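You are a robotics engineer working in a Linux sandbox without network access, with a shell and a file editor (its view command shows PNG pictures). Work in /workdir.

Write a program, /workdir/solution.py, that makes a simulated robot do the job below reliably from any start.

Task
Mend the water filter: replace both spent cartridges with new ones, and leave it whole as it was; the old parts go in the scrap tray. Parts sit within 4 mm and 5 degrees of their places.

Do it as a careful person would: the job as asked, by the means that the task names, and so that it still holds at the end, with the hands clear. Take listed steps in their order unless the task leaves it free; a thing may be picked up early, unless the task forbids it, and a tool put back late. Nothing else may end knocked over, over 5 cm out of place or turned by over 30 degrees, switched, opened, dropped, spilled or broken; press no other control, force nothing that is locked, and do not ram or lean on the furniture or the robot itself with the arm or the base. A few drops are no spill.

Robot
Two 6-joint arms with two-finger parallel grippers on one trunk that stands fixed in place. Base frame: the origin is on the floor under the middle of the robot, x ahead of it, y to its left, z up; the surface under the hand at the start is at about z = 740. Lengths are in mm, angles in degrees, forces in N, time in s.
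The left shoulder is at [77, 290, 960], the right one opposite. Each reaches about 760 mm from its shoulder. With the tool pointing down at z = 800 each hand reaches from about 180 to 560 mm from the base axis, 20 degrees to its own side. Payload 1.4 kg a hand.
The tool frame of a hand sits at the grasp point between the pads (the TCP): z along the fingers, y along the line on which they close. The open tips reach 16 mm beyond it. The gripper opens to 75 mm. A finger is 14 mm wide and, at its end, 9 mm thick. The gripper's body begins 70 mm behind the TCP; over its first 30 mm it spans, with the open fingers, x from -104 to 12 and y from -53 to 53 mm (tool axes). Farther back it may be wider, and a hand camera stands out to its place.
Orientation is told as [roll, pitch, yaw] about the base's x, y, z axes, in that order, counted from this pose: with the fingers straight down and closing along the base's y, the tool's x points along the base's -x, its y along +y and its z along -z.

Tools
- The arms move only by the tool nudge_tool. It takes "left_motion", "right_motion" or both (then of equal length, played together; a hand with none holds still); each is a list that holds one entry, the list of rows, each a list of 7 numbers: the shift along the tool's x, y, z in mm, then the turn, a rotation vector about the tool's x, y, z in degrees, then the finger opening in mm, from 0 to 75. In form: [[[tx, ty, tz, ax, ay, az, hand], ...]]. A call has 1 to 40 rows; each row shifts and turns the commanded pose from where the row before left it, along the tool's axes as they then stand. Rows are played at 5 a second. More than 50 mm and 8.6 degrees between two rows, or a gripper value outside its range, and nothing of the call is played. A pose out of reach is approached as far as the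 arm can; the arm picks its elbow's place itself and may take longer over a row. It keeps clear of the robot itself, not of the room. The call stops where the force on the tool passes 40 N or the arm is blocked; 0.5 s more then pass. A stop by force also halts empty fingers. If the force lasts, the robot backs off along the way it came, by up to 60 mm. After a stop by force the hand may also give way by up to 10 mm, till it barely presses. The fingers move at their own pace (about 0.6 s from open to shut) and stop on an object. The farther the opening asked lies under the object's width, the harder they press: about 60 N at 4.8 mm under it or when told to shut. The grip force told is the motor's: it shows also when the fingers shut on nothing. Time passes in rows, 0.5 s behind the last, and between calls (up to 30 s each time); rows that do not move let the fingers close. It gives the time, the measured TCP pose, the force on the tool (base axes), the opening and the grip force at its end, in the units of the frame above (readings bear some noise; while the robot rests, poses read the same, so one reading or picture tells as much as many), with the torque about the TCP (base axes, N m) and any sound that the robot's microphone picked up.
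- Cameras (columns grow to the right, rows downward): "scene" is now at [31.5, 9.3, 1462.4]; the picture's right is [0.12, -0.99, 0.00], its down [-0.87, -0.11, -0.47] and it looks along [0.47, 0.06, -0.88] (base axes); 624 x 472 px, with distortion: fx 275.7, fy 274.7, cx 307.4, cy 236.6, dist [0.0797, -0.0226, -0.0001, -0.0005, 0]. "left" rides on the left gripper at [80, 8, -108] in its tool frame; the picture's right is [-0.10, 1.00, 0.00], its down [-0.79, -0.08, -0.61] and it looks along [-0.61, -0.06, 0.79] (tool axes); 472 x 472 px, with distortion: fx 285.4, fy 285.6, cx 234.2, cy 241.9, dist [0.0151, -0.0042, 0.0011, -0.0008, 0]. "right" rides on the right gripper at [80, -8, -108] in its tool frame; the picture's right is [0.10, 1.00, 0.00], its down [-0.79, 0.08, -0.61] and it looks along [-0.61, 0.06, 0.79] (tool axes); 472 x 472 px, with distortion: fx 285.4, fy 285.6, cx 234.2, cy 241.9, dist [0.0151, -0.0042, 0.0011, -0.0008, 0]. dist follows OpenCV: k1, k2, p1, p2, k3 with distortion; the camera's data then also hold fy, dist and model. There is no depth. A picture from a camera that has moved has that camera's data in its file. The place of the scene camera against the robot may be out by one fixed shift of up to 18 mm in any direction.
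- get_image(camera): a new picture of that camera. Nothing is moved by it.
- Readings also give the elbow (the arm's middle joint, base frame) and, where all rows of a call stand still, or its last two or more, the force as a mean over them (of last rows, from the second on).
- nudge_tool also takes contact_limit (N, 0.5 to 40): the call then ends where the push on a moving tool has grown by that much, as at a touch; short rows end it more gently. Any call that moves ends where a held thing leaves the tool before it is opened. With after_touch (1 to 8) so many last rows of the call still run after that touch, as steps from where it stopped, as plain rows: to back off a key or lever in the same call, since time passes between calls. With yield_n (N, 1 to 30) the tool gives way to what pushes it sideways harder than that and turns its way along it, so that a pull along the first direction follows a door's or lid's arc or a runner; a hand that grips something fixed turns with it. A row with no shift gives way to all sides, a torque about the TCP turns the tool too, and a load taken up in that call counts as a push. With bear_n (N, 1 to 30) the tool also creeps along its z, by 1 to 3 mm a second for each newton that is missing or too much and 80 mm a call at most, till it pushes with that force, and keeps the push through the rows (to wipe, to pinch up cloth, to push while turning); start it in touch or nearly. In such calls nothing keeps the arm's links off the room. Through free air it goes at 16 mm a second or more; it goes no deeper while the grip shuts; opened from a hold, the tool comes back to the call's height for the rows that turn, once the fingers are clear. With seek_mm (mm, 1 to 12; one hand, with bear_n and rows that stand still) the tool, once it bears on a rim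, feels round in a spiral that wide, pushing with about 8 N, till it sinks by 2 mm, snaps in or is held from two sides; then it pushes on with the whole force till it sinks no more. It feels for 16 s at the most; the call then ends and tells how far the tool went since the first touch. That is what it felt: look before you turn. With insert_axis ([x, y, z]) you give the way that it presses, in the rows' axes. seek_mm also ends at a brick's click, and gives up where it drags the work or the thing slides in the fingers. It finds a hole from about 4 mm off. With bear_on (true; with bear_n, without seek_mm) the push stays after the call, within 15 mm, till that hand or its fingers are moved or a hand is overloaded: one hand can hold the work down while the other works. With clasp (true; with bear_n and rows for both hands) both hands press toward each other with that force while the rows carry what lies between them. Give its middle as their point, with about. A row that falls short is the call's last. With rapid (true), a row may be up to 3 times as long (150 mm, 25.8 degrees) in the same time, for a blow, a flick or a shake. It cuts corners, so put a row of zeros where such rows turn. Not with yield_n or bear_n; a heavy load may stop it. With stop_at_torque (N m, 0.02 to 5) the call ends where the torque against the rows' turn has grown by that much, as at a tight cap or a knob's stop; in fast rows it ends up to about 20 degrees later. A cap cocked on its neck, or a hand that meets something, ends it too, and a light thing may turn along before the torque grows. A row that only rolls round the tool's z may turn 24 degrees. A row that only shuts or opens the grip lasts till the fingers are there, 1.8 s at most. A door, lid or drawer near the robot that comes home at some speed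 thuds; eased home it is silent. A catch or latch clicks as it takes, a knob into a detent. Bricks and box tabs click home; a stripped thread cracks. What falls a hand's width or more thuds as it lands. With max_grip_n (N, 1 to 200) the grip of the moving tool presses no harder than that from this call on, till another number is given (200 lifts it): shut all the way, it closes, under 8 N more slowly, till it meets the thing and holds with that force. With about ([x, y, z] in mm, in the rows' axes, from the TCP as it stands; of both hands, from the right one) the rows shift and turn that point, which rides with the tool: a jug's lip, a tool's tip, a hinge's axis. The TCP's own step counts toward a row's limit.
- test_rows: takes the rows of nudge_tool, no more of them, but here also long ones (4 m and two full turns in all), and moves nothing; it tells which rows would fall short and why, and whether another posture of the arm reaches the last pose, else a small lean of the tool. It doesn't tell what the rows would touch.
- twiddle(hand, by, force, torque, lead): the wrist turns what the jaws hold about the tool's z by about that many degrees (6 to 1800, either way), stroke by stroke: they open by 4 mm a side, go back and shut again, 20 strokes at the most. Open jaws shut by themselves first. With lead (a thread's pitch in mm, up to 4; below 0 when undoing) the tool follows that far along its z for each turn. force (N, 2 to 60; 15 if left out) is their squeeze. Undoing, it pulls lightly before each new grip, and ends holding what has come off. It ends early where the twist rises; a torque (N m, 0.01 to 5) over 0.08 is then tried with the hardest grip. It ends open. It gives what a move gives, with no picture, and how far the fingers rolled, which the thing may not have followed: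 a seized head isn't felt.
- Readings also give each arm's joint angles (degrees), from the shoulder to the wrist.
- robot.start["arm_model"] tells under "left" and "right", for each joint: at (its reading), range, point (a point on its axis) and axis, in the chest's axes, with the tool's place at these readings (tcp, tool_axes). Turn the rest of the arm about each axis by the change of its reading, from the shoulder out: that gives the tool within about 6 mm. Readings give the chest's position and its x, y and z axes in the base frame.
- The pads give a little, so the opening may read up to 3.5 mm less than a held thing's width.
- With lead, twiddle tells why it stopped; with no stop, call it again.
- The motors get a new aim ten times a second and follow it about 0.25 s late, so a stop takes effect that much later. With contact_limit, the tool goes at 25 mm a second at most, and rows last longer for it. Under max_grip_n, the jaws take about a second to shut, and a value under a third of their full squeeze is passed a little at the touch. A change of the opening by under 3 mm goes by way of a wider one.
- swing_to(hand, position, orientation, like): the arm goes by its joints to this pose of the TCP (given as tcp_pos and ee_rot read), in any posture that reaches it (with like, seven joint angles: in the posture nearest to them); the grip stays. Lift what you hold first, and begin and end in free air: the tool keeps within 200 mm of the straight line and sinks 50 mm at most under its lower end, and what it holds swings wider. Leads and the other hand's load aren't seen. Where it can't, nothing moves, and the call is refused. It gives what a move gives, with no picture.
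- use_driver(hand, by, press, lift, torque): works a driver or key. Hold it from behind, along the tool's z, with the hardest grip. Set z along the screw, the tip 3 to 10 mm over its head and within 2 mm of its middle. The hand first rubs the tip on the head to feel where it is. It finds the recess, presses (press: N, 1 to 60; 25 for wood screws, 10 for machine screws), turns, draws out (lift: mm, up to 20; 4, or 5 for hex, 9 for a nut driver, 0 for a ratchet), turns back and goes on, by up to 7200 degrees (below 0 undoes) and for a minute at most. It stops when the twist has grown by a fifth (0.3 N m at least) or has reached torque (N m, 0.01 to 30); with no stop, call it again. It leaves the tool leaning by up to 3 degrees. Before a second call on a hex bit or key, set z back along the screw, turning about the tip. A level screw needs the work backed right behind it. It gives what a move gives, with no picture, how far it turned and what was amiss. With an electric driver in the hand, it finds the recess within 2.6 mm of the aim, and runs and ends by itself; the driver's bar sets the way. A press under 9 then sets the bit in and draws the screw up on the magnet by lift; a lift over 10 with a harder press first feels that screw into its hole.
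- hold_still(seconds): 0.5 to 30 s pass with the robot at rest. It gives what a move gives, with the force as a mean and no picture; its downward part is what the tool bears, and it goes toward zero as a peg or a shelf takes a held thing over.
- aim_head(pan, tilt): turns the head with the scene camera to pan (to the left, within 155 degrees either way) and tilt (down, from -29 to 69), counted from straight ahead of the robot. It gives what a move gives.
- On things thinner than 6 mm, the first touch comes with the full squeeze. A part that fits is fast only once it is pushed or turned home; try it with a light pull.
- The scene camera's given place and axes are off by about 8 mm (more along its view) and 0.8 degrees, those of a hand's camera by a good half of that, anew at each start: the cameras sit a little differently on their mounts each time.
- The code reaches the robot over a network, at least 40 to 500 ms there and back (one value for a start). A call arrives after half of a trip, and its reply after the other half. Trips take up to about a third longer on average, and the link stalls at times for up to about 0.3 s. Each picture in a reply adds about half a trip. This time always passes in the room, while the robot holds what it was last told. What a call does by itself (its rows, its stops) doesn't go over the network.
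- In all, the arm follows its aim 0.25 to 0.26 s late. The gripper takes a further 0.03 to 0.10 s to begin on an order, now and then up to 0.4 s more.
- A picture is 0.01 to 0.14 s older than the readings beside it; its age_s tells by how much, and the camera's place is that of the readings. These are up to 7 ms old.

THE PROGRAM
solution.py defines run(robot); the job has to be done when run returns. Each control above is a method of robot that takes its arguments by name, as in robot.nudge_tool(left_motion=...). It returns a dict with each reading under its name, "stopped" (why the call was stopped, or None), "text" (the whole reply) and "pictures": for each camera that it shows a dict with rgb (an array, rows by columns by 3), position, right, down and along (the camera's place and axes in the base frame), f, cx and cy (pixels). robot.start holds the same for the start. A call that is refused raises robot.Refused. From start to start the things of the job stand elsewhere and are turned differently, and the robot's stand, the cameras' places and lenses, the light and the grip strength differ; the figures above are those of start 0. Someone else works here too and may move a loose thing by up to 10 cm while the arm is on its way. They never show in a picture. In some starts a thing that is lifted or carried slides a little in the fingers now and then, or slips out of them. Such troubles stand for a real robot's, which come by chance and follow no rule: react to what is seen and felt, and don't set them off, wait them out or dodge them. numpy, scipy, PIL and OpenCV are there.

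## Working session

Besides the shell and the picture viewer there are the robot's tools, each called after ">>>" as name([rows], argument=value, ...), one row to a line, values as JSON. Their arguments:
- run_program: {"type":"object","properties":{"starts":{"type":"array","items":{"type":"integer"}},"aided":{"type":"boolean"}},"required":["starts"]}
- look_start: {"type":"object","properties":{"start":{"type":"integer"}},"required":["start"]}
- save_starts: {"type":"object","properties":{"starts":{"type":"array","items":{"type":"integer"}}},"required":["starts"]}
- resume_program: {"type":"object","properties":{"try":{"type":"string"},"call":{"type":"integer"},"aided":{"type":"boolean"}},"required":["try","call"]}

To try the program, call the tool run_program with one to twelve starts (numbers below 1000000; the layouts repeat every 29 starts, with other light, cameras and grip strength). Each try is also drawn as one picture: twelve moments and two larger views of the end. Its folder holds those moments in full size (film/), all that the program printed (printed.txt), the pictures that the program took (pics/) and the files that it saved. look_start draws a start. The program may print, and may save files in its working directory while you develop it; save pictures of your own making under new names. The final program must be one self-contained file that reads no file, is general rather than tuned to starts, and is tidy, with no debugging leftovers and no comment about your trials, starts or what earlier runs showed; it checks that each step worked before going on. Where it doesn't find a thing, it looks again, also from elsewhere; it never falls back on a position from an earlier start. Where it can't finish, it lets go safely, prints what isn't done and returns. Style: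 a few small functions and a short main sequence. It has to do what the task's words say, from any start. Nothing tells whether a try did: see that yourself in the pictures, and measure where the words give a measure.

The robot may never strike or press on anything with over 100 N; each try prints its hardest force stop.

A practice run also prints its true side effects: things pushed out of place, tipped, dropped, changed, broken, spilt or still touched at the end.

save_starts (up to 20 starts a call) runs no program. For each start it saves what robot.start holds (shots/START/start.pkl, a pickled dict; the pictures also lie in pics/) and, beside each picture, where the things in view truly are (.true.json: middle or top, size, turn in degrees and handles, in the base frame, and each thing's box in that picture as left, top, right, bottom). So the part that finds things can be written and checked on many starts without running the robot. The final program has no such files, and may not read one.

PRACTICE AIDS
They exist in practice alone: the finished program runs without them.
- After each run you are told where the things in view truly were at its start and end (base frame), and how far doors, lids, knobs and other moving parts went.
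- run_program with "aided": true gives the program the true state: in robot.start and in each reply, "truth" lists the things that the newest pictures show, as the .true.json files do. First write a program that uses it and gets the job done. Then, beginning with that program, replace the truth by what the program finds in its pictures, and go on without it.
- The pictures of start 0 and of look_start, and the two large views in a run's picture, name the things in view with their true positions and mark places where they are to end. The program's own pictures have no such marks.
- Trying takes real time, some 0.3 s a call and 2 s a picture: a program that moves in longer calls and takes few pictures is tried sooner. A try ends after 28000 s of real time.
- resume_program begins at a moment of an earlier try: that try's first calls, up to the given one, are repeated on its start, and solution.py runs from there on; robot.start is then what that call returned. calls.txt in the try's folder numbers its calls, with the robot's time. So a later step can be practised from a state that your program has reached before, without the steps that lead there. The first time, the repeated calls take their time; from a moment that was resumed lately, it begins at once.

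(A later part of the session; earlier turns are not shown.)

```bash
cd /workdir; cat src/p1*.py src/p2*.py src/p3*.py
```

```text
"""Replace the two spent cartridges of the water filter and put its hood back.

The hand cameras fit outline models of the parts; one Kalman filter turns these
fits into the places of the parts and into a calibration of the two arms.
Lengths are in mm, angles in degrees, forces in N; poses are 4 x 4 matrices.
"""
import itertools
from collections import namedtuple
from contextlib import suppress

import cv2
import numpy as np
from numpy.linalg import inv, norm
from scipy.linalg import block_diag
from scipy.spatial import ConvexHull
from scipy.spatial.transform import Rotation

TABLE = 740.0
UP = np.array([0.0, 0.0, 1.0])
SIDES = {"left": 1, "right": -1}
DIRECTIONS = np.array([(np.cos(rise) * np.cos(angle), np.cos(rise) * np.sin(angle), np.sin(rise))
                       for rise in np.radians(np.arange(-90, 91, 10))
                       for angle in np.linspace(0, 2 * np.pi, 1 + int(59 * np.cos(rise)), endpoint=False)])


class Trouble(Exception):
    """A step did not work."""


# ---------------------------------------------------------------- geometry

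def turn(x=0.0, y=0.0, z=0.0):
    """The pose that turns by this rotation vector."""
    pose = np.eye(4)
    pose[:3, :3] = cv2.Rodrigues(np.radians([x, y, z]))[0]
    return pose


def shift(x=0.0, y=0.0, z=0.0):
    pose = np.eye(4)
    pose[:3, 3] = x, y, z
    return pose


def from_six(six):
    return shift(*six[:3]) @ turn(*six[3:])


def to_six(pose):
    """The shift and the rotation vector of a pose."""
    return np.r_[pose[:3, 3], np.degrees(cv2.Rodrigues(pose[:3, :3].copy())[0].ravel())]


def apply(pose, points):
    return np.asarray(points) @ pose[:3, :3].T + pose[:3, 3]


def backed(poses, *distances):
    """For each tool pose, those that lie these distances behind it."""
    return np.asarray(poses)[..., None, :, :] @ np.array([shift(z=-distance) for distance in distances])


def bearing(vector):
    return np.degrees(np.arctan2(vector[1], vector[0]))


def lean(pose):
    """The angle between a pose's z axis and the vertical."""
    return np.degrees(np.arccos(np.clip(pose[2, 2], -1, 1)))


def between(start, end, step=35.0, angle=6.0):
    """Poses along the straight way from start to end, without the start."""
    way, spin = end[:3, 3] - start[:3, 3], to_six(inv(start) @ end)[3:]
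    count = int(max(1, np.ceil(norm(way) / step), np.ceil(norm(spin) / angle)))
    return [shift(*way * k / count) @ start @ turn(*spin * k / count) for k in range(1, count + 1)]


# -------------------------------------------------------------- kinematics

DOWN = np.diag([-1.0, 1.0, -1.0, 1.0])
WRIST = np.array([-44.0, 0.0, -166.3])
LOWEST = np.array([-148.0, -75.0, 24.0, -88.0, 2.0, -118.0])
HIGHEST = np.array([173.0, 118.0, 150.0, 88.0, 178.0, 118.0])


def tool_at(point, heading, tilt):
    """A tool pose with level jaws whose fingers are tilted from straight down toward the heading."""
    return shift(*point) @ turn(z=heading) @ turn(y=-tilt) @ DOWN


def shoulder(side):
    return np.array([60.0, 300.0 * SIDES[side], 960.0])


def chain(side, q):
    """The tool's pose at these joint angles, and a point on and the axis of each joint."""
    sign = SIDES[side]
    links = [shoulder(side), (20, 0, 0), (0, 0, 264), (245, 0, 60), (0, 0, -74), (0, 0, 0)]
    axes = np.array([(0, 0, -sign), (0, 1, 0), (0, 1, 0), (0, 1, 0), (sign, 0, 0), (0, 0, sign)], float)
    pose, points = np.eye(4), []
    for k, angle in enumerate(q - np.array([0, 0, 90, 90, 90, 0])):
        pose = pose @ shift(*links[k]) @ turn(*axes[k] * angle)
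        points.append(pose[:3, 3])
        axes[k] = pose[:3, :3] @ axes[k]
    return pose @ DOWN @ shift(*-WRIST), np.array(points), axes


def angles(side, poses):
    """The joint angles for one or many tool poses; beyond reach the elbow comes out straight."""
    sign, axes = SIDES[side], np.moveaxis((poses @ DOWN)[..., :3, :3], (-2, -1), (0, 1))
    x, y, z = np.moveaxis(poses[..., :3, :] @ np.r_[WRIST, 1] - shoulder(side), -1, 0)
    swing = np.arctan2(y, x)
    ahead, across = np.cos(swing) * axes[0] + np.sin(swing) * axes[1], np.cos(swing) * axes[1] - np.sin(swing) * axes[0]
    pitch = np.arctan2(ahead[2], axes[2, 2])
    out, up = np.hypot(x, y) - 20 + 74 * np.sin(pitch), z + 74 * np.cos(pitch)
    upper, fore = 264.0, np.hypot(245, 60)
    bend = np.arccos(np.clip((out ** 2 + up ** 2 - upper ** 2 - fore ** 2) / (2 * upper * fore), -1, 1))
    lift = np.arctan2(out, up) - np.arctan2(fore * np.sin(bend), upper + fore * np.cos(bend))
    elbow = bend + np.arctan2(60, 245)
    aside, roll = np.arcsin(np.clip(-across[2], -1, 1)), np.arctan2(across[0], across[1])
    return np.degrees(np.stack([-sign * swing, lift, elbow, pitch - lift - elbow + np.pi, np.pi / 2 + sign * aside, sign * roll], -1))


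def levers(side, q, point):
    """The torque on each joint, in N m, for each N along x, y and z at a point of the tool."""
    pose, points, axes = chain(side, q)
    return np.cross(axes, apply(pose, point) - points) / 1000


def read_tool(reply, side):
    roll, pitch, yaw = reply[side + "_ee_rot"]
    return shift(*reply[side + "_tcp_pos"]) @ turn(z=yaw) @ turn(y=pitch) @ turn(x=roll) @ DOWN



# ------------------------------------------------------------------ shapes
# A solid is the convex hull of its corners. The looks of a thing are solids with a colour,
# its bulk is what the arms keep clear of, and its stances are the ways it may rest on the
# table: (pose, turns about the vertical, spread).

Kind = namedtuple("Kind", "looks bulk stances weight", defaults=[0])


def lathe(*rings, x=0.0, count=40):
    around = (np.arange(count) + 0.5) * 2 * np.pi / count
    return np.vstack([np.c_[x + r * np.cos(around), r * np.sin(around), np.full(count, z)] for r, z in rings])


def slab(length, width, bottom, top, radius, taper=0.0):
    corners = lathe((radius - taper, bottom), (radius, top), count=16)
    corners[:, :2] += np.sign(corners[:, :2]) * (length / 2 - radius, width / 2 - radius)
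    return corners


def box(xs, ys, zs):
    return np.array(list(itertools.product(xs, ys, zs)), float)


def rod(start, end, radius):
    ball = lathe((0.5, -0.87), (1, 0), (0.5, 0.87), count=8) * radius
    return np.vstack([ball + start, ball + end])


def jaws(parts, opening):
    return [(np.array(part) + (0, opening / 2, 0)) * (1, side, 1) for part in parts for side in (1, -1)]


def cartridge(colour):
    """A cartridge, counted from the middle of its cap."""
    looks = [(lathe((21.7, -8.1), (21.7, 5.9), (19.4, 8.4)), "blue"), (lathe((21.8, -84.7), (21.8, -8.1)), colour)]
    stances = [(shift(z=100.5), [0], (12, 12, 4, 0.7, 0.7, 0)),
               (shift(z=23) @ turn(y=90), range(0, 360, 20), (3, 12, 12, 12, 4, 0))]
    stances += [(shift(z=height) @ turn(y=angle), range(0, 360, 20), (12, 12, 12, 12, 12, 0))
                for height, angle in ((48, 70), (76, 45), (60, 90))]
    stances += [(shift(z=138), [0], (12, 12, 8, 6, 6, 0))]
    return Kind(looks, [lathe((22, -84), (22, 8.5), count=16), lathe((7, -100.5), (7, -84), count=8)], stances, 1.0)


def leaflet():
    """The leaning card with the two blue circles of its drawing; the wall stands behind it."""
    card = shift(0, -94, 1) @ turn(x=61)
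    circles = [(apply(card, lathe((19.5, 0), x=x) + (0, 67, 0)), "blue") for x in (48.5, 116.5)]
    sheet = apply(card, box((-210, 210), (0, 303), [0]))
    bulk = [np.vstack([sheet, box((-210, 210), [97], [0])]), box((-900, 900), (120, 200), (0, 700))]
    return Kind(circles + [(sheet, "white")], bulk, [(np.eye(4), range(-114, -60, 6), FLAT)])


FLAT = (15, 15, 0.3, 0.1, 0.1, 8)
NUDGED = (2, 2, 0, 0, 0, 1.5)
SOCKETS = [shift(37, 0, 130.5), shift(-37, 0, 130.5)]
HOOD_SEAT = shift(z=30)
KINDS = {
    "tray": Kind([(slab(141, 171, 0, 29, 13.5, taper=2.6), "red")],
                 [box((x * 64, x * 71), (-86, 86), (0, 30)) for x in (1, -1)]
                 + [box((-71, 71), (y * 79, y * 86), (0, 30)) for y in (1, -1)],
                 [(np.eye(4), range(0, 360, 12), FLAT)]),
    "filter": Kind([(lathe((20.6, 41.6), (20.6, 44.9), x=x), "blue") for x in (37, -37)]
                   + [(slab(125.2, 50.4, 30.4, 41.6, 0.3), "grey")],
                   [box((-82, 126), (-45, 45), (0, 30)), box((-63, 63), (-25, 25), (30, 45)),
                    box((93, 107), (-56, 28), (30, 177))],
                   [(np.eye(4), range(-160, -15, 8), FLAT)]),
    "hood": Kind([(slab(59, 12, 121, 139, 2), "black"), (slab(134, 58.5, 0, 119.2, 3), "clear")],
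                 [box((-30, 30), (-7, 7), (121, 139)), box((-68, 68), (-30, 30), (0, 121))],
                 [(np.eye(4), range(0, 360, 10), (15, 15, 1, 0.3, 0.3, 8)),
                  (shift(z=40), range(0, 360, 10), (15, 15, 15, 8, 8, 8))]
                 + [(shift(z=29.3) @ turn(x=x), range(0, 360, 12), (15, 6, 15, 6, 8, 6)) for x in (90, -90)], 2.0),
    "leaflet": leaflet(),
    "holder": Kind([(slab(151, 71, 0, 5, 2), "grey")],
                   [box((-75, 75), (-35, 35), (0, 5))] + [lathe((17, 5), (17, 22), x=x, count=12) for x in (37, -37)],
                   [(np.eye(4), range(0, 360, 12), FLAT)]),
    "spent": cartridge("brown"),
    "fresh": cartridge("white"),
}

FINGER_LOOKS = [[(8, 0, 13.8), (8, 2.2, 13.8), (0.8, 0, 15.6), (0.8, 1.2, 15.6), (-5.2, 0, 13.7),
                 (8, 7.2, -13.7), (8, 1, -13.7), (-21, 0.5, -2.2)],
                [(8, 9.1, -17.7), (8, 22.8, -50.7), (8, 12, -50.7), (8, 4, -17.7)]]
FINGER_BULK = [[(8, 0, 14), (8, 2.5, 14), (1, 0, 16), (-5, 0, 14), (8, 0, -14), (8, 7.5, -14), (-33, 0, -14), (-33, 3, -14)],
               [(8, 0, -14), (8, 7.5, -14), (-33, 0, -14), (-33, 3, -14), (8, 23, -51), (8, 23, -70), (8, 2, -70), (-84, 2, -64)]]
CAMERA = box((58, 102), (-28, 28), (-130, -90))
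HAND_BULK = [box((-104, 12), (-56, 56), (-100, -60)), box((-84, 0), (-42, 42), (-200, -100)),
             box((0, 70), (-15, 15), (-135, -105)), CAMERA]


def kind_of(name):
    return KINDS[name.split()[0]]


def extents(solids, directions):
    """How far each solid reaches in each direction."""
    starts = np.cumsum([0] + [len(solid) for solid in solids[:-1]])
    return np.maximum.reduceat(np.float32(np.vstack(solids) @ directions.T), starts)


def gap(solids, others):
    """A lower bound on the distance between two sets of solids; below zero where they overlap."""
    return (-extents(others, -DIRECTIONS)[None] - extents(solids, DIRECTIONS)[:, None]).max(2).min()


def hand_bulk(pose, opening):
    return [apply(pose, solid) for solid in jaws(FINGER_BULK, opening) + HAND_BULK]


def arm_bulk(side, pose, opening):
    """The solids of an arm whose tool is at this pose: fingers, hand, wrist, forearm, upper arm."""
    _, (_, base, elbow, pitch, wrist, _), axes = chain(side, angles(side, pose))
    knuckle = elbow + np.cross(pitch - elbow, axes[2]) / 4
    links = [rod(wrist, wrist + axes[4] * SIDES[side] * 70, 40), rod(pitch, wrist, 52), rod(knuckle, pitch, 46), rod(base, elbow, 55)]
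    return hand_bulk(pose, opening) + links


# ---------------------------------------------------------------- pictures

CONTRAST = {"blue": (-1, 0, 1), "red": (1, -1, 0), "brown": (0, 0, 0), "black": (-0.33, -0.34, -0.33),
            "grey": (-0.33, -0.34, -0.33), "white": (0, 0, 0), "clear": (-1.5, 0.8, 0.5)}
COLOURS = list(CONTRAST)
PALE = [COLOURS.index("white"), COLOURS.index("clear")]
BLUR = 0.4
Fit = namedtuple("Fit", "pose information vector shown agreed")


def camera_pose(picture):
    pose = shift(*picture["position"])
    pose[:3, :3] = Rotation.from_matrix(np.c_[picture["right"], picture["down"], picture["along"]]).as_matrix()
    return pose


def colour_masks(image):
    """Which of the colours each pixel may be."""
    red, green, blue = np.moveaxis(np.log(image + 0.03), 2, 0)
    light, plain = image.mean(2), np.abs(blue - red) < 0.33
    masks = {"blue": blue - red > 0.33, "red": red - green > 0.6, "black": light < 0.4,
             "brown": (red - blue > 0.05) & (red - green < 0.55) & (light < 0.75), "white": plain & (light > 0.4),
             "grey": plain & (blue - red > 0.02) & (light < 0.85), "clear": light > 0}
    return np.array([masks[colour] for colour in COLOURS])


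def contrast(change, colours):
    """How plainly a change of colour, from outside to inside, marks the edge of solids of these colours."""
    ways = np.array(list(CONTRAST.values()))[colours, None]
    return np.where(ways.any(2), (change * ways).sum(2), norm(change, axis=2) / 1.8)


class View:
    """A picture with its colours scaled so that the table is about 1, 1, 1."""

    def __init__(self, camera, picture):
        self.camera, self.told = camera, camera_pose(picture)
        self.focal = np.array([picture["f"], picture.get("fy", picture["f"])])
        self.centre = np.array([picture["cx"], picture["cy"]])
        self.dist = np.array(picture.get("dist", np.zeros(5)), float)
        rgb = picture["rgb"].astype(np.float32)
        light = rgb.mean(2)
        self.image = cv2.GaussianBlur(rgb / np.median(rgb[light >= np.percentile(light, 70)], 0), (0, 0), 0.7)
        self.masks = colour_masks(self.image)
        self.hidden = np.pad(np.zeros_like(light, np.uint8)[3:-3, 3:-3], 3, constant_values=1)

    def project(self, points):
        """The pixels of points in the camera's frame."""
        flat = points[..., :2] / np.maximum(points[..., 2:], 5)
        square = np.minimum((flat ** 2).sum(-1, keepdims=True), 2.5)
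        k1, k2, p1, p2 = self.dist[:4]
        skew = np.array([p2, p1])
        bent = flat * (1 + k1 * square + k2 * square ** 2 + 2 * (flat @ skew)[..., None]) + square * skew
        return bent * self.focal + self.centre

    def ray(self, pixel):
        lens = np.array([[self.focal[0], 0, self.centre[0]], [0, self.focal[1], self.centre[1]], [0, 0, 1]])
        return np.r_[cv2.undistortPoints(np.array([[pixel]], float), lens, self.dist).ravel(), 1]

    def cells(self, pixels):
        """The rows and columns of pixels, kept within the picture."""
        return tuple(np.clip(pixels[:, ::-1].round().astype(int), 0, np.array(self.hidden.shape) - 1).T)

    def shows(self, colours, pixels):
        return self.masks[(colours, *self.cells(pixels))]

    def paint(self, mask, points):
        """Mark a solid, with a little rim, in a mask."""
        if points[:, 2].max() > 15:
            hull = cv2.convexHull(np.clip(self.project(points[points[:, 2] > 15]), -3000, 3000).round().astype(np.int32))
            cv2.fillConvexPoly(mask, hull, 1)
            cv2.polylines(mask, [hull], True, 1, 3)


def layered(view, pose, looks, others, hidden):
    """The solids of a thing, each with its colour and the mask of what is hidden at its depth."""
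    solids = [(apply(pose, corners), k) for k, (corners, _) in enumerate(looks)] + [(points, None) for points in others]
    hidden, layers = hidden.copy(), [None] * len(looks)
    for points, k in sorted(solids, key=lambda solid: norm(solid[0], axis=1).max()):
        if k is not None:
            layers[k] = (looks[k][0], COLOURS.index(looks[k][1]), hidden.copy())
        if all(layers):
            return layers
        if k is None or looks[k][1] != "clear":
            view.paint(hidden, points)


def unclear(pose, corners, colour, spots):
    """Which spots lie in the shadow under a dark solid, or on a top face seen so flat that it mirrors the room."""
    top, eye = corners[:, 2].max(), -pose[:3, 3] @ pose[:3, :3]
    flat = -0.05 < (eye[2] - top) / norm(eye - corners[0]) < 0.28
    return flat & (spots[:, 2] > top - 0.1) | (colour not in PALE) & (spots[:, 2] == 0)


def outline(view, pose, layers):
    """The visible outline of a thing: points on it, their normals in the picture, their colours and solids."""
    found = [(np.zeros((0, 3)), np.zeros((0, 2)), np.zeros(0, int), np.zeros(0, int))]
    for index, (corners, colour, hidden) in enumerate(layers):
        points = apply(pose, corners)
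        if points[:, 2].min() < 15:
            continue
        flat = points[:, :2] / points[:, 2:] * view.focal
        ring = cv2.convexHull(flat.astype(np.float32), returnPoints=False).ravel()
        ring = np.r_[ring, ring[0]]
        length = np.r_[0, np.cumsum(norm(np.diff(flat[ring], axis=0), axis=1))]
        along = np.arange(1, length[-1], max(2.5, length[-1] / 150))
        edge = np.searchsorted(length, along) - 1
        first, second = ring[edge], ring[edge + 1]
        part = (along - length[edge]) / (length[edge + 1] - length[edge])
        part = part * points[first, 2] / (part * points[first, 2] + (1 - part) * points[second, 2])
        spots = corners[first] + (corners[second] - corners[first]) * part[:, None]
        normals = (flat[second] - flat[first])[:, ::-1] * (1, -1)
        normals /= norm(normals, axis=1)[:, None]
        free = (hidden[view.cells(view.project(apply(pose, spots)))] == 0) & ~unclear(pose, corners, colour, spots)
        found.append((spots[free], normals[free], np.full(free.sum(), colour), np.full(free.sum(), index)))
    return [np.concatenate(column) for column in zip(*found)]


def edges(view, pixels, normals, colours, reach):
    """How far out along each normal the picture's edge of that colour lies, and how plain it is (0 to 1)."""
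    steps = np.arange(-reach - 1, reach + 1.01, 0.5)
    lines = (pixels[:, None] + normals[:, None] * steps[:, None]).astype(np.float32)
    profile = cv2.remap(view.image, lines, None, cv2.INTER_LINEAR, borderMode=cv2.BORDER_REPLICATE)
    slope = contrast(profile[:, :-2] - profile[:, 2:], colours)
    before, here, after, steps = slope[:, :-2], slope[:, 1:-1], slope[:, 2:], steps[2:-2]
    peaks = np.where((here >= before) & (here > after), here, 0)
    best = np.arange(len(pixels)), np.argmax(peaks * np.exp(-0.7 * (steps / reach) ** 2), 1)
    bend = np.minimum(before[best] - 2 * here[best] + after[best], -1e-6)
    offsets = steps[best[1]] + np.clip(0.25 * (before[best] - after[best]) / bend, -0.5, 0.5)
    inside = view.shows(colours, pixels + normals * (offsets - 2)[:, None])
    return offsets, np.clip((peaks[best] - 0.008) / 0.025, 0, 1) * inside


def fit(view, guess, looks, others, doubt, reach):
    """Snap a thing onto the picture's edges, from a guess with the covariance doubt.

    Gives its pose in the camera's frame, what the picture alone says of a step from there
    (information matrix and vector), and for each solid how many outline points show and agree.
    The seventh number of the step is how far blur moves the edges of dark solids.
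    """
    step, firm = np.zeros(7), block_diag(inv(doubt + np.eye(6) * 1e-4), 1 / BLUR ** 2)
    for reach in [*np.geomspace(reach, 2, 2 + int(2.5 * np.log(reach / 2))), 2]:
        pose = guess @ from_six(step[:6])
        spots, normals, colours, solids = outline(view, pose, layered(view, pose, looks, others, view.hidden))
        if len(spots) < 15:
            return Fit(pose, np.zeros((6, 6)), np.zeros(6), np.zeros(len(looks)), np.zeros(len(looks)))
        pixels = view.project(apply(pose, spots))
        offsets, plain = edges(view, pixels, normals, colours, reach)
        tried = [view.project(apply(guess @ from_six(step[:6] + small), spots)) for small in np.eye(6) * 0.1]
        slopes = np.c_[((np.array(tried) - pixels) * normals).sum(-1).T * 10, ~np.isin(colours, PALE)]
        target = offsets + slopes[:, :6] @ step[:6]
        for width in (reach, 0.3 * reach, 0.3 * reach, 0.3 * reach):
            weights = plain / (1 + ((target - slopes @ step) / width) ** 2) / (0.5 * reach) ** 2
            matrix = (slopes.T * weights) @ slopes + firm
            step = np.linalg.solve(matrix, (slopes.T * weights) @ target)
    agree = (np.abs(target - slopes @ step) < 1) & (plain > 0.3)
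    return Fit(guess @ from_six(step[:6]), inv(inv(matrix)[:6, :6]) - firm[:6, :6], firm[:6, :6] @ step[:6],
               np.bincount(solids, minlength=len(looks)), np.bincount(solids, agree, len(looks)))
```

```bash
cd /workdir; cat src/p4.py src/p5.py src/p6.py
```

```text
# --------------------------------------------------------------------- map

PLAY = np.array([1.2, 1.2, 1.2, 0.3, 0.3, 0.3])


class Map:
    """A Kalman filter over six numbers for each name: the errors of the arms and cameras, the poses of things.

    The pose of a thing counts from its carrier: the filter, a hand, or (None) the room.
    """

    def __init__(self, start):
        self.first, self.slot, self.carrier, self.mount = {}, {}, {}, {}
        self.mean, self.cov = np.zeros(0), np.zeros((0, 0))
        self.joints, self.width = {side: np.zeros(6) for side in SIDES}, {}
        self.put("scene", (12, 12, 15, 0.8, 0.8, 0.8))
        for side in SIDES:
            self.mount[side] = inv(read_tool(start, side)) @ camera_pose(start["pictures"][side])
            self.put(side + " camera", (3.5, 3.5, 6, 0.3, 0.3, 0.3))
            self.put(side + " foot", (5, 5, 3, 0.25, 0.25, 0.3), turn(y=-0.85))
            self.put(side + " joints", (0.4, 0.5, 0.6, 2, 2.5, 2))
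            self.put(side + " sag", (0.01, 1, 1.5, 2.5, 4, 2), mean=(0, 0.3, 0.5, 2, 6, 0))
            self.put(side + " play", PLAY)
        self.note(start)

    def note(self, reply):
        """Take the readings of a reply. The play of an arm, the rest of its error, changes as it moves."""
        for side in SIDES:
            q, slot = angles(side, read_tool(reply, side)), self.slot[side + " play"]
            kept = np.exp(-norm(q - self.joints[side]) / 30)
            self.mean[slot] *= kept
            self.cov[slot] *= kept
            self.cov[:, slot] *= kept
            self.loosen(side + " play", PLAY * np.sqrt(1 - kept ** 2))
            self.joints[side], self.width[side] = q, reply[side + "_width"]

    def put(self, name, spread, pose=np.eye(4), mean=0):
        """Begin anew with the numbers of a name."""
        if name not in self.slot:
            self.slot[name] = np.arange(6) + len(self.mean)
            self.mean, self.cov = np.pad(self.mean, (0, 6)), np.pad(self.cov, (0, 6))
        slot = self.slot[name]
        self.first[name], self.mean[slot] = pose, mean
        self.cov[slot], self.cov[:, slot] = 0, 0
        self.loosen(name, spread)

    def loosen(self, name, spread):
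        self.cov[self.slot[name], self.slot[name]] += np.square(spread)

    def numbers(self, name):
        return self.mean[self.slot[name]]

    def pose(self, name):
        return self.first[name] @ from_six(self.numbers(name))

    def set(self, name, spread, place, carrier=None):
        """Record that a thing is at this place in the room, and what carries it."""
        self.put(name, spread, inv(self.place(carrier)) @ place)
        self.carrier[name] = carrier

    def take(self, name, side, grip):
        """Record that a hand holds a thing with the tool at this pose from it."""
        self.set(name, (1, 1, 1, 0.7, 0.7, 0.7), self.place(side) @ inv(grip), side)

    def let_go(self, name):
        self.set(name, np.full(6, 3), self.place(name))

    def slides(self, name):
        """The two steps by which a held thing gives most easily: downward, and round the line of the jaws."""
        pose, down = self.pose(name), -self.place(self.carrier[name])[2, :3] * (1, 0, 1)
        return np.array([to_six(inv(pose) @ motion @ pose) for motion in (shift(*down), turn(y=1))])

    def give(self, name, amount):
        """Allow for a held thing having given by this much."""
        slides, slot = self.slides(name), self.slot[name]
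        self.cov[np.ix_(slot, slot)] += slides.T @ slides * amount ** 2
        self.loosen(name, np.hypot(0.17 * amount, np.repeat((0.2, 0.1), 3)))

    def place(self, name):
        """The pose of a thing or a tool in the room."""
        if name in SIDES:
            return self.tool(name, self.joints[name])
        return self.place(self.carrier[name]) @ self.pose(name) if name else np.eye(4)

    def load(self, carrier):
        return [name for name in self.carrier if self.carrier[name] == carrier]

    def bulk(self, names):
        return [apply(self.place(name), solid) for name in names for solid in kind_of(name).bulk]

    def foot(self, side):
        return shift(*shoulder(side)) @ self.pose(side + " foot") @ shift(*-shoulder(side))

    def joint_errors(self, side, q):
        droop = -levers(side, q, (-35, 0, -95))[:, 2]
        return self.numbers(side + " joints") + self.numbers(side + " sag") * droop

    def tool(self, side, q):
        """Where the tool truly is when the joints read q."""
        return self.foot(side) @ chain(side, q + self.joint_errors(side, q))[0] @ self.pose(side + " play")

    def reading(self, side, pose):
        """What the joints read when the tool truly is at this pose."""
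        q = angles(side, inv(self.foot(side)) @ pose @ inv(self.pose(side + " play")))
        return q - self.joint_errors(side, q)

    def eye(self, view):
        """The pose of the camera of the newest view."""
        if view.camera == "scene":
            return view.told @ self.pose("scene")
        return self.place(view.camera) @ self.mount[view.camera] @ self.pose(view.camera + " camera")

    def expect(self, view, name):
        """The pose of a thing or a tool in a view, and how it changes with each number of the map."""
        pose, slopes = inv(self.eye(view)) @ self.place(name), np.zeros((6, len(self.mean)))
        sources = {view.camera} ^ {self.carrier.get(name)}
        for key in self.slot:
            if key == name or key.split()[0] in sources:
                for index in self.slot[key]:
                    self.mean[index] += 0.05
                    slopes[:, index] = to_six(inv(self.eye(view) @ pose) @ self.place(name)) / 0.05
                    self.mean[index] -= 0.05
        return pose, slopes

    def learn(self, expected, slopes, found, limit=40):
        """Take in a fit, unless it is more of a surprise than the limit allows."""
        miss = to_six(inv(expected) @ found.pose)
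        blur = np.repeat([0.3 + 0.05 * norm(miss[:3]), 0.15 + 0.05 * norm(miss[3:])], 3)
        spread = slopes @ self.cov @ slopes.T + np.diag(blur ** 2)
        weight = inv(np.eye(6) + found.information @ spread)
        pull = weight @ (found.vector + found.information @ miss)
        self.surprise = pull @ (spread + inv(found.information + np.eye(6) * 1e-3)) @ pull
        if self.surprise > limit:
            return False
        gain = self.cov @ slopes.T
        self.mean = self.mean + gain @ pull
        self.cov = self.cov - gain @ weight @ found.information @ gain.T
        self.cov = (self.cov + self.cov.T) / 2
        return True


# ------------------------------------------------------------------- sight

SPENT, FRESH = ["spent 1", "spent 2"], ["fresh 1", "fresh 2"]
THINGS = ["filter", "tray", "leaflet", "holder", "hood"] + FRESH + SPENT
MOUNTED = dict(zip(SPENT + ["hood"], SOCKETS + [HOOD_SEAT]))
WEIGHTS = {"white": 0.5, "grey": 0.5, "clear": 0.2}
ENOUGH = 0.62
GRID = box(range(200, 700, 10), range(-850, 600, 10), [TABLE])


def quality(found, looks):
    """The share of an outline that the picture bears out; faint edges count less."""
    weights = np.array([WEIGHTS.get(colour, 1) for _, colour in looks])
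    return (found.agreed @ weights) / (found.shown @ weights + 6)


def onto_ray(pose, point, origin, ray):
    """Slide a pose over the table until a point of it lies on a ray."""
    point = apply(pose, point)
    return shift(*origin + ray * (point[2] - origin[2]) / min(ray[2], -0.01) - point) @ pose


def promise(view, pose, layers, depth):
    """A quick rating of a pose: are the colours right just inside its outline, and other outside?"""
    spots, normals, colours, _ = outline(view, pose, layers)
    pixels, step = view.project(apply(pose, spots)), normals * depth
    change = view.image[view.cells(pixels - step)] - view.image[view.cells(pixels + step)]
    right = view.shows(colours, pixels - step) & (contrast(change[:, None], colours)[:, 0] > np.where(np.isin(colours, PALE), 0.04, 0.07))
    return right.sum() / (len(right) + 3)


def telling(view, pose, looks, others, hidden):
    """The layers of a thing that have the colour by which it is sought."""
    layers = layered(view, pose, looks, others, hidden)
    return [layer for layer in layers if layer[1] == layers[0][1]]


def in_view(view, pose, looks, others):
    """Is most of the outline of a thing's telling solids unhidden?"""
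    shown = outline(view, pose, telling(view, pose, looks, others, view.hidden))[0]
    return len(shown) > 4 + 0.55 * len(outline(view, pose, telling(view, pose, looks, [], view.hidden * 0))[0])


class Sight:
    """Takes pictures and keeps the map up to date with them."""

    def __init__(self, robot, world):
        self.robot, self.map = robot, world
        self.bare, self.doubted, self.stray = np.zeros(len(GRID), bool), set(), 190
        self.tuned = {"scene"}

    def parts(self, name):
        """The things that move as one with this one, with their poses from it."""
        if name != "filter":
            return {name: np.eye(4)}
        mounted = {part: self.map.pose(part) for part in self.map.load(name)} if name in self.map.slot else MOUNTED
        return {**mounted, name: np.eye(4)}

    def looks(self, name):
        looks = [(apply(pose, corners), colour) for part, pose in self.parts(name).items()
                 for corners, colour in kind_of(part).looks]
        return sorted(looks, key=lambda solid: solid[1] != kind_of(name).looks[0][1])

    def others(self, view, name, shade=None):
        """The solids of all other things in the camera's frame; with a shade, only those of that colour."""
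        eye = inv(self.map.eye(view))
        places = {other: eye @ self.map.place(other) for other in self.map.carrier if other not in self.parts(name)}
        return [apply(places[other], corners) for other in places for corners, colour in kind_of(other).looks
                if colour == shade or not shade and colour != "clear"]

    def picture(self, camera):
        for side in SIDES:
            self.map.loosen(side + " play", PLAY / 4)
        return View(camera, self.robot.get_image(camera=camera)["pictures"][camera])

    def lock_on(self, view, name, looks, seeds, enough):
        """Fit something from several starts around where it is expected, and learn from the best fit."""
        expected, slopes = self.map.expect(view, name)
        doubt = slopes @ self.map.cov @ slopes.T * 4
        fits = [fit(view, seed @ expected, looks, [], doubt, 14) for seed in seeds]
        found = max(fits, key=lambda found: quality(found, looks))
        return quality(found, looks) > enough and self.map.learn(expected, slopes, found, 60)

    def check_camera(self, side):
        """Find how a hand's camera sits, from the outline of its own fingers."""
        looks = [(corners, "black") for corners in jaws(FINGER_LOOKS, self.map.width[side])]
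        seeds = [shift(*seed) for seed in itertools.product((-4, 4), (-4, 4), (-9, 0, 9))]
        return self.lock_on(self.picture(side), side, looks, seeds, 0.4)

    def tune(self, view):
        """An arm's errors are large at first: its camera is trusted only once it has found the filter."""
        if view.camera not in self.tuned:
            seeds = [turn(*seed) for seed in itertools.product(range(-8, 9, 4), repeat=2)]
            locked = "filter" in self.map.carrier and self.lock_on(view, "filter", self.looks("filter"), seeds, ENOUGH)
            if locked or self.search(view, "filter"):
                self.tuned.add(view.camera)
        return view.camera in self.tuned

    def look(self, camera, wanted=(), stray=190):
        """Take a picture, follow the things in it and seek the wanted ones that far around; gives the things seen."""
        view, self.stray = self.picture(camera), stray
        eye = inv(self.map.eye(view))
        for side in SIDES:
            solids = arm_bulk(side, self.map.place(side), self.map.width[side])
            for solid in solids[:5] if side == camera else solids:
                view.paint(view.hidden, apply(eye, solid))
        if not self.tune(view):
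            return []
        scores = {name: self.follow(view, name) for name in THINGS if self.map.carrier.get(name, "filter") != "filter"}
        seen = [name for name in scores if scores[name] == 1]
        for name in THINGS:
            if name not in seen and not self.map.carrier.get(name):
                due = name not in scores or self.should_show(view, name)
                missed = due and scores.get(name, 1) < 0.35
                self.doubted |= {name} if missed else set()
                if (missed or name in wanted and (due or name in self.doubted)) and self.search(view, name):
                    seen.append(name)
        self.doubted -= set(seen)
        cells = view.cells(view.project(apply(inv(self.map.eye(view)), GRID)))
        self.bare |= view.masks[COLOURS.index("white")][cells] & (view.image[cells].mean(1) > 0.8) & (view.hidden[cells] == 0)
        return [part for name in seen for part in self.parts(name)]

    def should_show(self, view, name):
        return in_view(view, inv(self.map.eye(view)) @ self.map.place(name), self.looks(name), self.others(view, name))

    def follow(self, view, name):
        """Fit a thing where the map has it; gives 1 if it is there, else the quality of the fit."""
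        looks, others, held = self.looks(name), self.others(view, name), self.map.carrier[name]
        if held:
            self.map.give(name, 0.7)
        expected, slopes = self.map.expect(view, name)
        doubt = slopes @ self.map.cov @ slopes.T * 4 + np.diag(kind_of(name).stances[0][2]) ** 2 / (400 if held else 50)
        reach = min(3 + np.sqrt(np.trace(doubt[:3, :3])) * view.focal[0] / norm(expected[:3, 3]) / 2, 16)
        found = fit(view, expected, looks, others, doubt, reach)
        if held == view.camera and quality(found, looks) < 0.8:
            slides = self.map.slides(name)
            fits = [fit(view, expected @ from_six(seed @ slides), looks, others, doubt + slides.T @ slides * 30, 12)
                    for seed in itertools.product((0, 6, 13), (-12, 0, 12))]
            slid = max(fits, key=lambda slid: quality(slid, looks))
            if quality(slid, looks) > max(quality(found, looks) + 0.12, 0.55):
                self.map.give(name, 10)
                found = slid
        trusted = held or reach < 10 or in_view(view, found.pose, looks, others)
        if quality(found, looks) < (0.5 if held else ENOUGH) or not trusted:
            return quality(found, looks)
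        if self.map.learn(expected, slopes, found):
            return 1
        if held in (None, view.camera):
            self.map.set(name, np.full(6, 4) if held else kind_of(name).stances[0][2], self.map.place(name), held)
        return int(self.map.learn(*self.map.expect(view, name), found))

    def patches(self, view, name):
        """Rays to the patches of a thing's telling colour that nothing else accounts for, and their scale."""
        (corners, colour), eye = self.looks(name)[0], self.map.eye(view)
        scale = np.ptp(corners, axis=0)[:2].mean() * view.focal[0] / max(eye[2, 3] - TABLE - 60, 100) / 4
        taken = view.hidden.copy()
        for points in self.others(view, name, colour):
            view.paint(taken, points)
        blurred = cv2.GaussianBlur(np.float32(view.masks[COLOURS.index(colour)] & (taken == 0)), (0, 0), scale)
        peaks = (blurred == cv2.dilate(blurred, np.ones((9, 9)))) & (blurred > 0.08) & (blurred < 0.97)
        peaks = sorted(np.argwhere(peaks), key=lambda peak: -blurred[tuple(peak)])
        return [eye[:3, :3] @ view.ray(peak[::-1]) for peak in peaks[:14]], scale

    def plausible(self, name, place):
        """A thing is on the table, not turned round or far from where the map has it, and no drawing on the leaflet."""
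        known = self.map.place(name) if name in self.map.carrier else shift(*place[:3, 3]) @ turn(z=-90)
        near = norm((place - known)[:2, 3]) < self.stray and (name in SPENT + FRESH or place[:3, 0] @ known[:3, 0] > 0)
        real = name not in FRESH or "leaflet" in self.map.carrier
        return near and real and 150 < place[0, 3] < 850 and abs(place[1, 3]) < 850

    def search(self, view, name):
        """Seek a thing in a view, resting in any of its stances."""
        looks, others, eye = self.looks(name), self.others(view, name), self.map.eye(view)
        rays, scale = self.patches(view, name)
        middles = [corners.mean(0) for corners, colour in looks if colour == looks[0][1]][:2]
        fits, slack = [], 0.7 if view.camera in self.tuned else np.repeat((100, 16), 3)
        for rank, (stance, turns, spread) in enumerate(kind_of(name).stances):
            guesses = [onto_ray(shift(z=TABLE) @ turn(z=angle) @ stance, middle, eye[:3, 3], ray)
                       for ray, middle, angle in itertools.product(rays, middles, turns)]
            guesses = [inv(eye) @ guess for guess in guesses if self.plausible(name, guess)]
            guesses.sort(key=lambda guess: promise(view, guess, layered(view, guess, looks, [], view.hidden), 1 + scale / 3))
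            for guess in guesses[-8:]:
                found = fit(view, guess, looks, others, np.diag(np.square(spread) + slack), max(4, scale))
                fits.append((quality(found, looks) - 0.03 * rank, found, eye @ guess, np.array(spread)))
        fits.sort(key=lambda item: -item[0])
        for score, found, guess, spread in fits:
            if (score > max(ENOUGH, fits[0][0] - 0.15) and in_view(view, found.pose, looks, others) and self.has_room(name, eye @ found.pose)
                    and promise(view, found.pose, telling(view, found.pose, looks, others, view.hidden), 2) > 0.6):
                return self.record(view, name, found, guess, spread)
        return False

    def has_room(self, name, place):
        rest = [other for other in self.map.carrier if other not in self.parts(name) and "hood" not in (name, other)]
        return not rest or gap([apply(place, solid) for solid in kind_of(name).bulk], self.map.bulk(rest)) > -15

    def record(self, view, name, found, guess, spread):
        """Take in a thing found by a search: where the map had it after all, or at a new place."""
        if name in self.map.carrier and self.map.learn(*self.map.expect(view, name), found):
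            return True
        parts, step = self.parts(name), to_six(inv(guess) @ self.map.eye(view) @ found.pose)
        self.map.set(name, spread * np.where(spread > 5, 4, 1), guess @ from_six(step * (spread > 5)))
        for part in list(parts)[:-1]:
            self.map.set(part, np.zeros(6), self.map.place(name) @ parts[part], name)
        return self.map.learn(*self.map.expect(view, name), found, np.inf)


# ---------------------------------------------------------------- planning

FURNITURE = [box((-500, 1200), (-1500, 1500), (0, TABLE)), box((-70, 168), (-445, 445), (0, 890)),
             box((-70, 70), (-55, 55), (0, 1500))]
UNSEEN = {"filter": box((150, 900), (-900, 900), (0, 920)), "leaflet": box((590, 900), (-900, 900), (0, 1500))}
OTHER = {"left": "right", "right": "left"}
CHANCE = np.random.default_rng(0)


class Room:
    """What an arm has to keep clear of. Its tool poses are rated by the strain on the joints and the room left."""

    def __init__(self, world, side, without=None, others=None):
        self.map, self.side = world, side
        solids = FURNITURE + [UNSEEN[name] for name in UNSEEN if name not in world.carrier]
        solids += world.bulk([name for name in world.carrier if name != without and world.carrier[name] != side])
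        normals = np.vstack([ConvexHull(solid).equations[:, :3] for solid in solids if len(solid) <= 8])
        self.directions = np.vstack([DIRECTIONS, np.unique(-normals.round(3), axis=0)])
        for pose in others or [world.place(OTHER[side])]:
            solids += arm_bulk(OTHER[side], pose, world.width[OTHER[side]])
        self.bottoms = -extents(solids, -self.directions)

    def gap(self, pose, opening, load=()):
        """The room around the arm at this tool pose, and around the solids that it holds."""
        *solids, upper_arm = arm_bulk(self.side, pose, opening)
        reaches = extents(solids + [apply(pose, solid) for solid in load], self.directions)
        return min((self.bottoms[None] - reaches[:, None]).max(2).min(), gap([apply(pose, CAMERA)], [upper_arm]))

    def strain(self, poses):
        q = angles(self.side, inv(self.map.foot(self.side)) @ poses) - self.map.numbers(self.side + " joints")
        slack = np.minimum(q - LOWEST, HIGHEST - q)
        strain = (6 / (np.abs(slack) + 4) + np.clip(15 - slack, 0, 15) ** 2 / 40).sum(-1) + (((q[..., 4:] - (90, 0)) / (70, 140)) ** 2).sum(-1)
        return np.where(slack.min(-1) < 1.5, np.inf, strain)

    def best(self, costs, paths, opening, load=()):
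        """The cheapest of several paths of tool poses, as (cost, index); the cost is infinite if none will do."""
        costs, best = costs + self.strain(paths).max(1), (np.inf, None)
        for index in np.argsort(costs):
            room = 20.0
            for pose in paths[index]:
                if costs[index] + crowding(room) < best[0]:
                    room = min(room, self.gap(pose, opening, load))
            if costs[index] + crowding(room) < best[0]:
                best = costs[index] + crowding(room), index
        return best

    def route(self, goal, opening, load):
        """Joint readings that lead from where the arm is to a tool pose, with as much room as can be had."""
        ends = [self.map.joints[self.side], self.map.reading(self.side, goal)]
        poses = [self.map.tool(self.side, q) for q in ends]
        tight = [(pose[:3, 3], min(self.gap(pose, opening, load), 35)) for pose in poses]

        def free(start, end, share):
            steps = joint_steps(start, end, 2.0)
            for q in steps[::-4] + steps[-3::-4] + steps[-2::-2]:
                pose = self.map.tool(self.side, q)
                need = min([35] + [room + 0.25 * max(norm(pose[:3, 3] - point) - 15, 0) for point, room in tight])
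                if self.gap(pose, opening, load) < min(need * share, need - 2):
                    return False
            return True

        for share in (0.75, 0.5, 0.3):
            branches = [[ends[0]]], [[ends[1]]]
            for via in self.detours(*ends):
                paths = [next((path + [via] for path in known if free(path[-1], via, share)), None) for known in branches]
                if all(paths):
                    stops = paths[0] + paths[1][-2::-1]
                    return [q for start, end in zip(stops, stops[1:]) for q in joint_steps(start, end, 4.5)] or ends[1:]
                for path, known in zip(paths, branches):
                    known += [path] if path else []
        raise Trouble(f"the {self.side} arm finds no free way")

    def detours(self, start, end):
        """Postures to go by: the start itself, then ones over the straight way, then ones beside it."""
        yield start
        offsets = [(part, (-back, 0, up)) for up, back in ((50, 15), (25, 90), (60, 70), (120, 50), (160, 130)) for part in (0.5, 0, 1)]
        offsets += [(np.clip(CHANCE.uniform(-0.5, 1.4), 0, 1), CHANCE.uniform((-0.8, -0.7, 0), (0.3, 0.7, 1)) * size)
                    for size in range(60, 260, 4)]
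        for part, offset in offsets:
            pose = shift(*offset) @ self.map.tool(self.side, start + (end - start) * part)
            yield np.clip(self.map.reading(self.side, pose), LOWEST + 2, HIGHEST - 2)


def crowding(room):
    return np.inf if room < 2 else max(12 / room - 0.6, 0)


def joint_steps(start, end, step):
    """Postures from start to end, without the start; the wrist may turn faster than the arm."""
    count = int(np.ceil(np.max(np.abs(end - start) / (1, 1, 1, 1.5, 1.5, 1.8)) / step))
    return [start + (end - start) * k / count for k in range(1, count + 1)]
```

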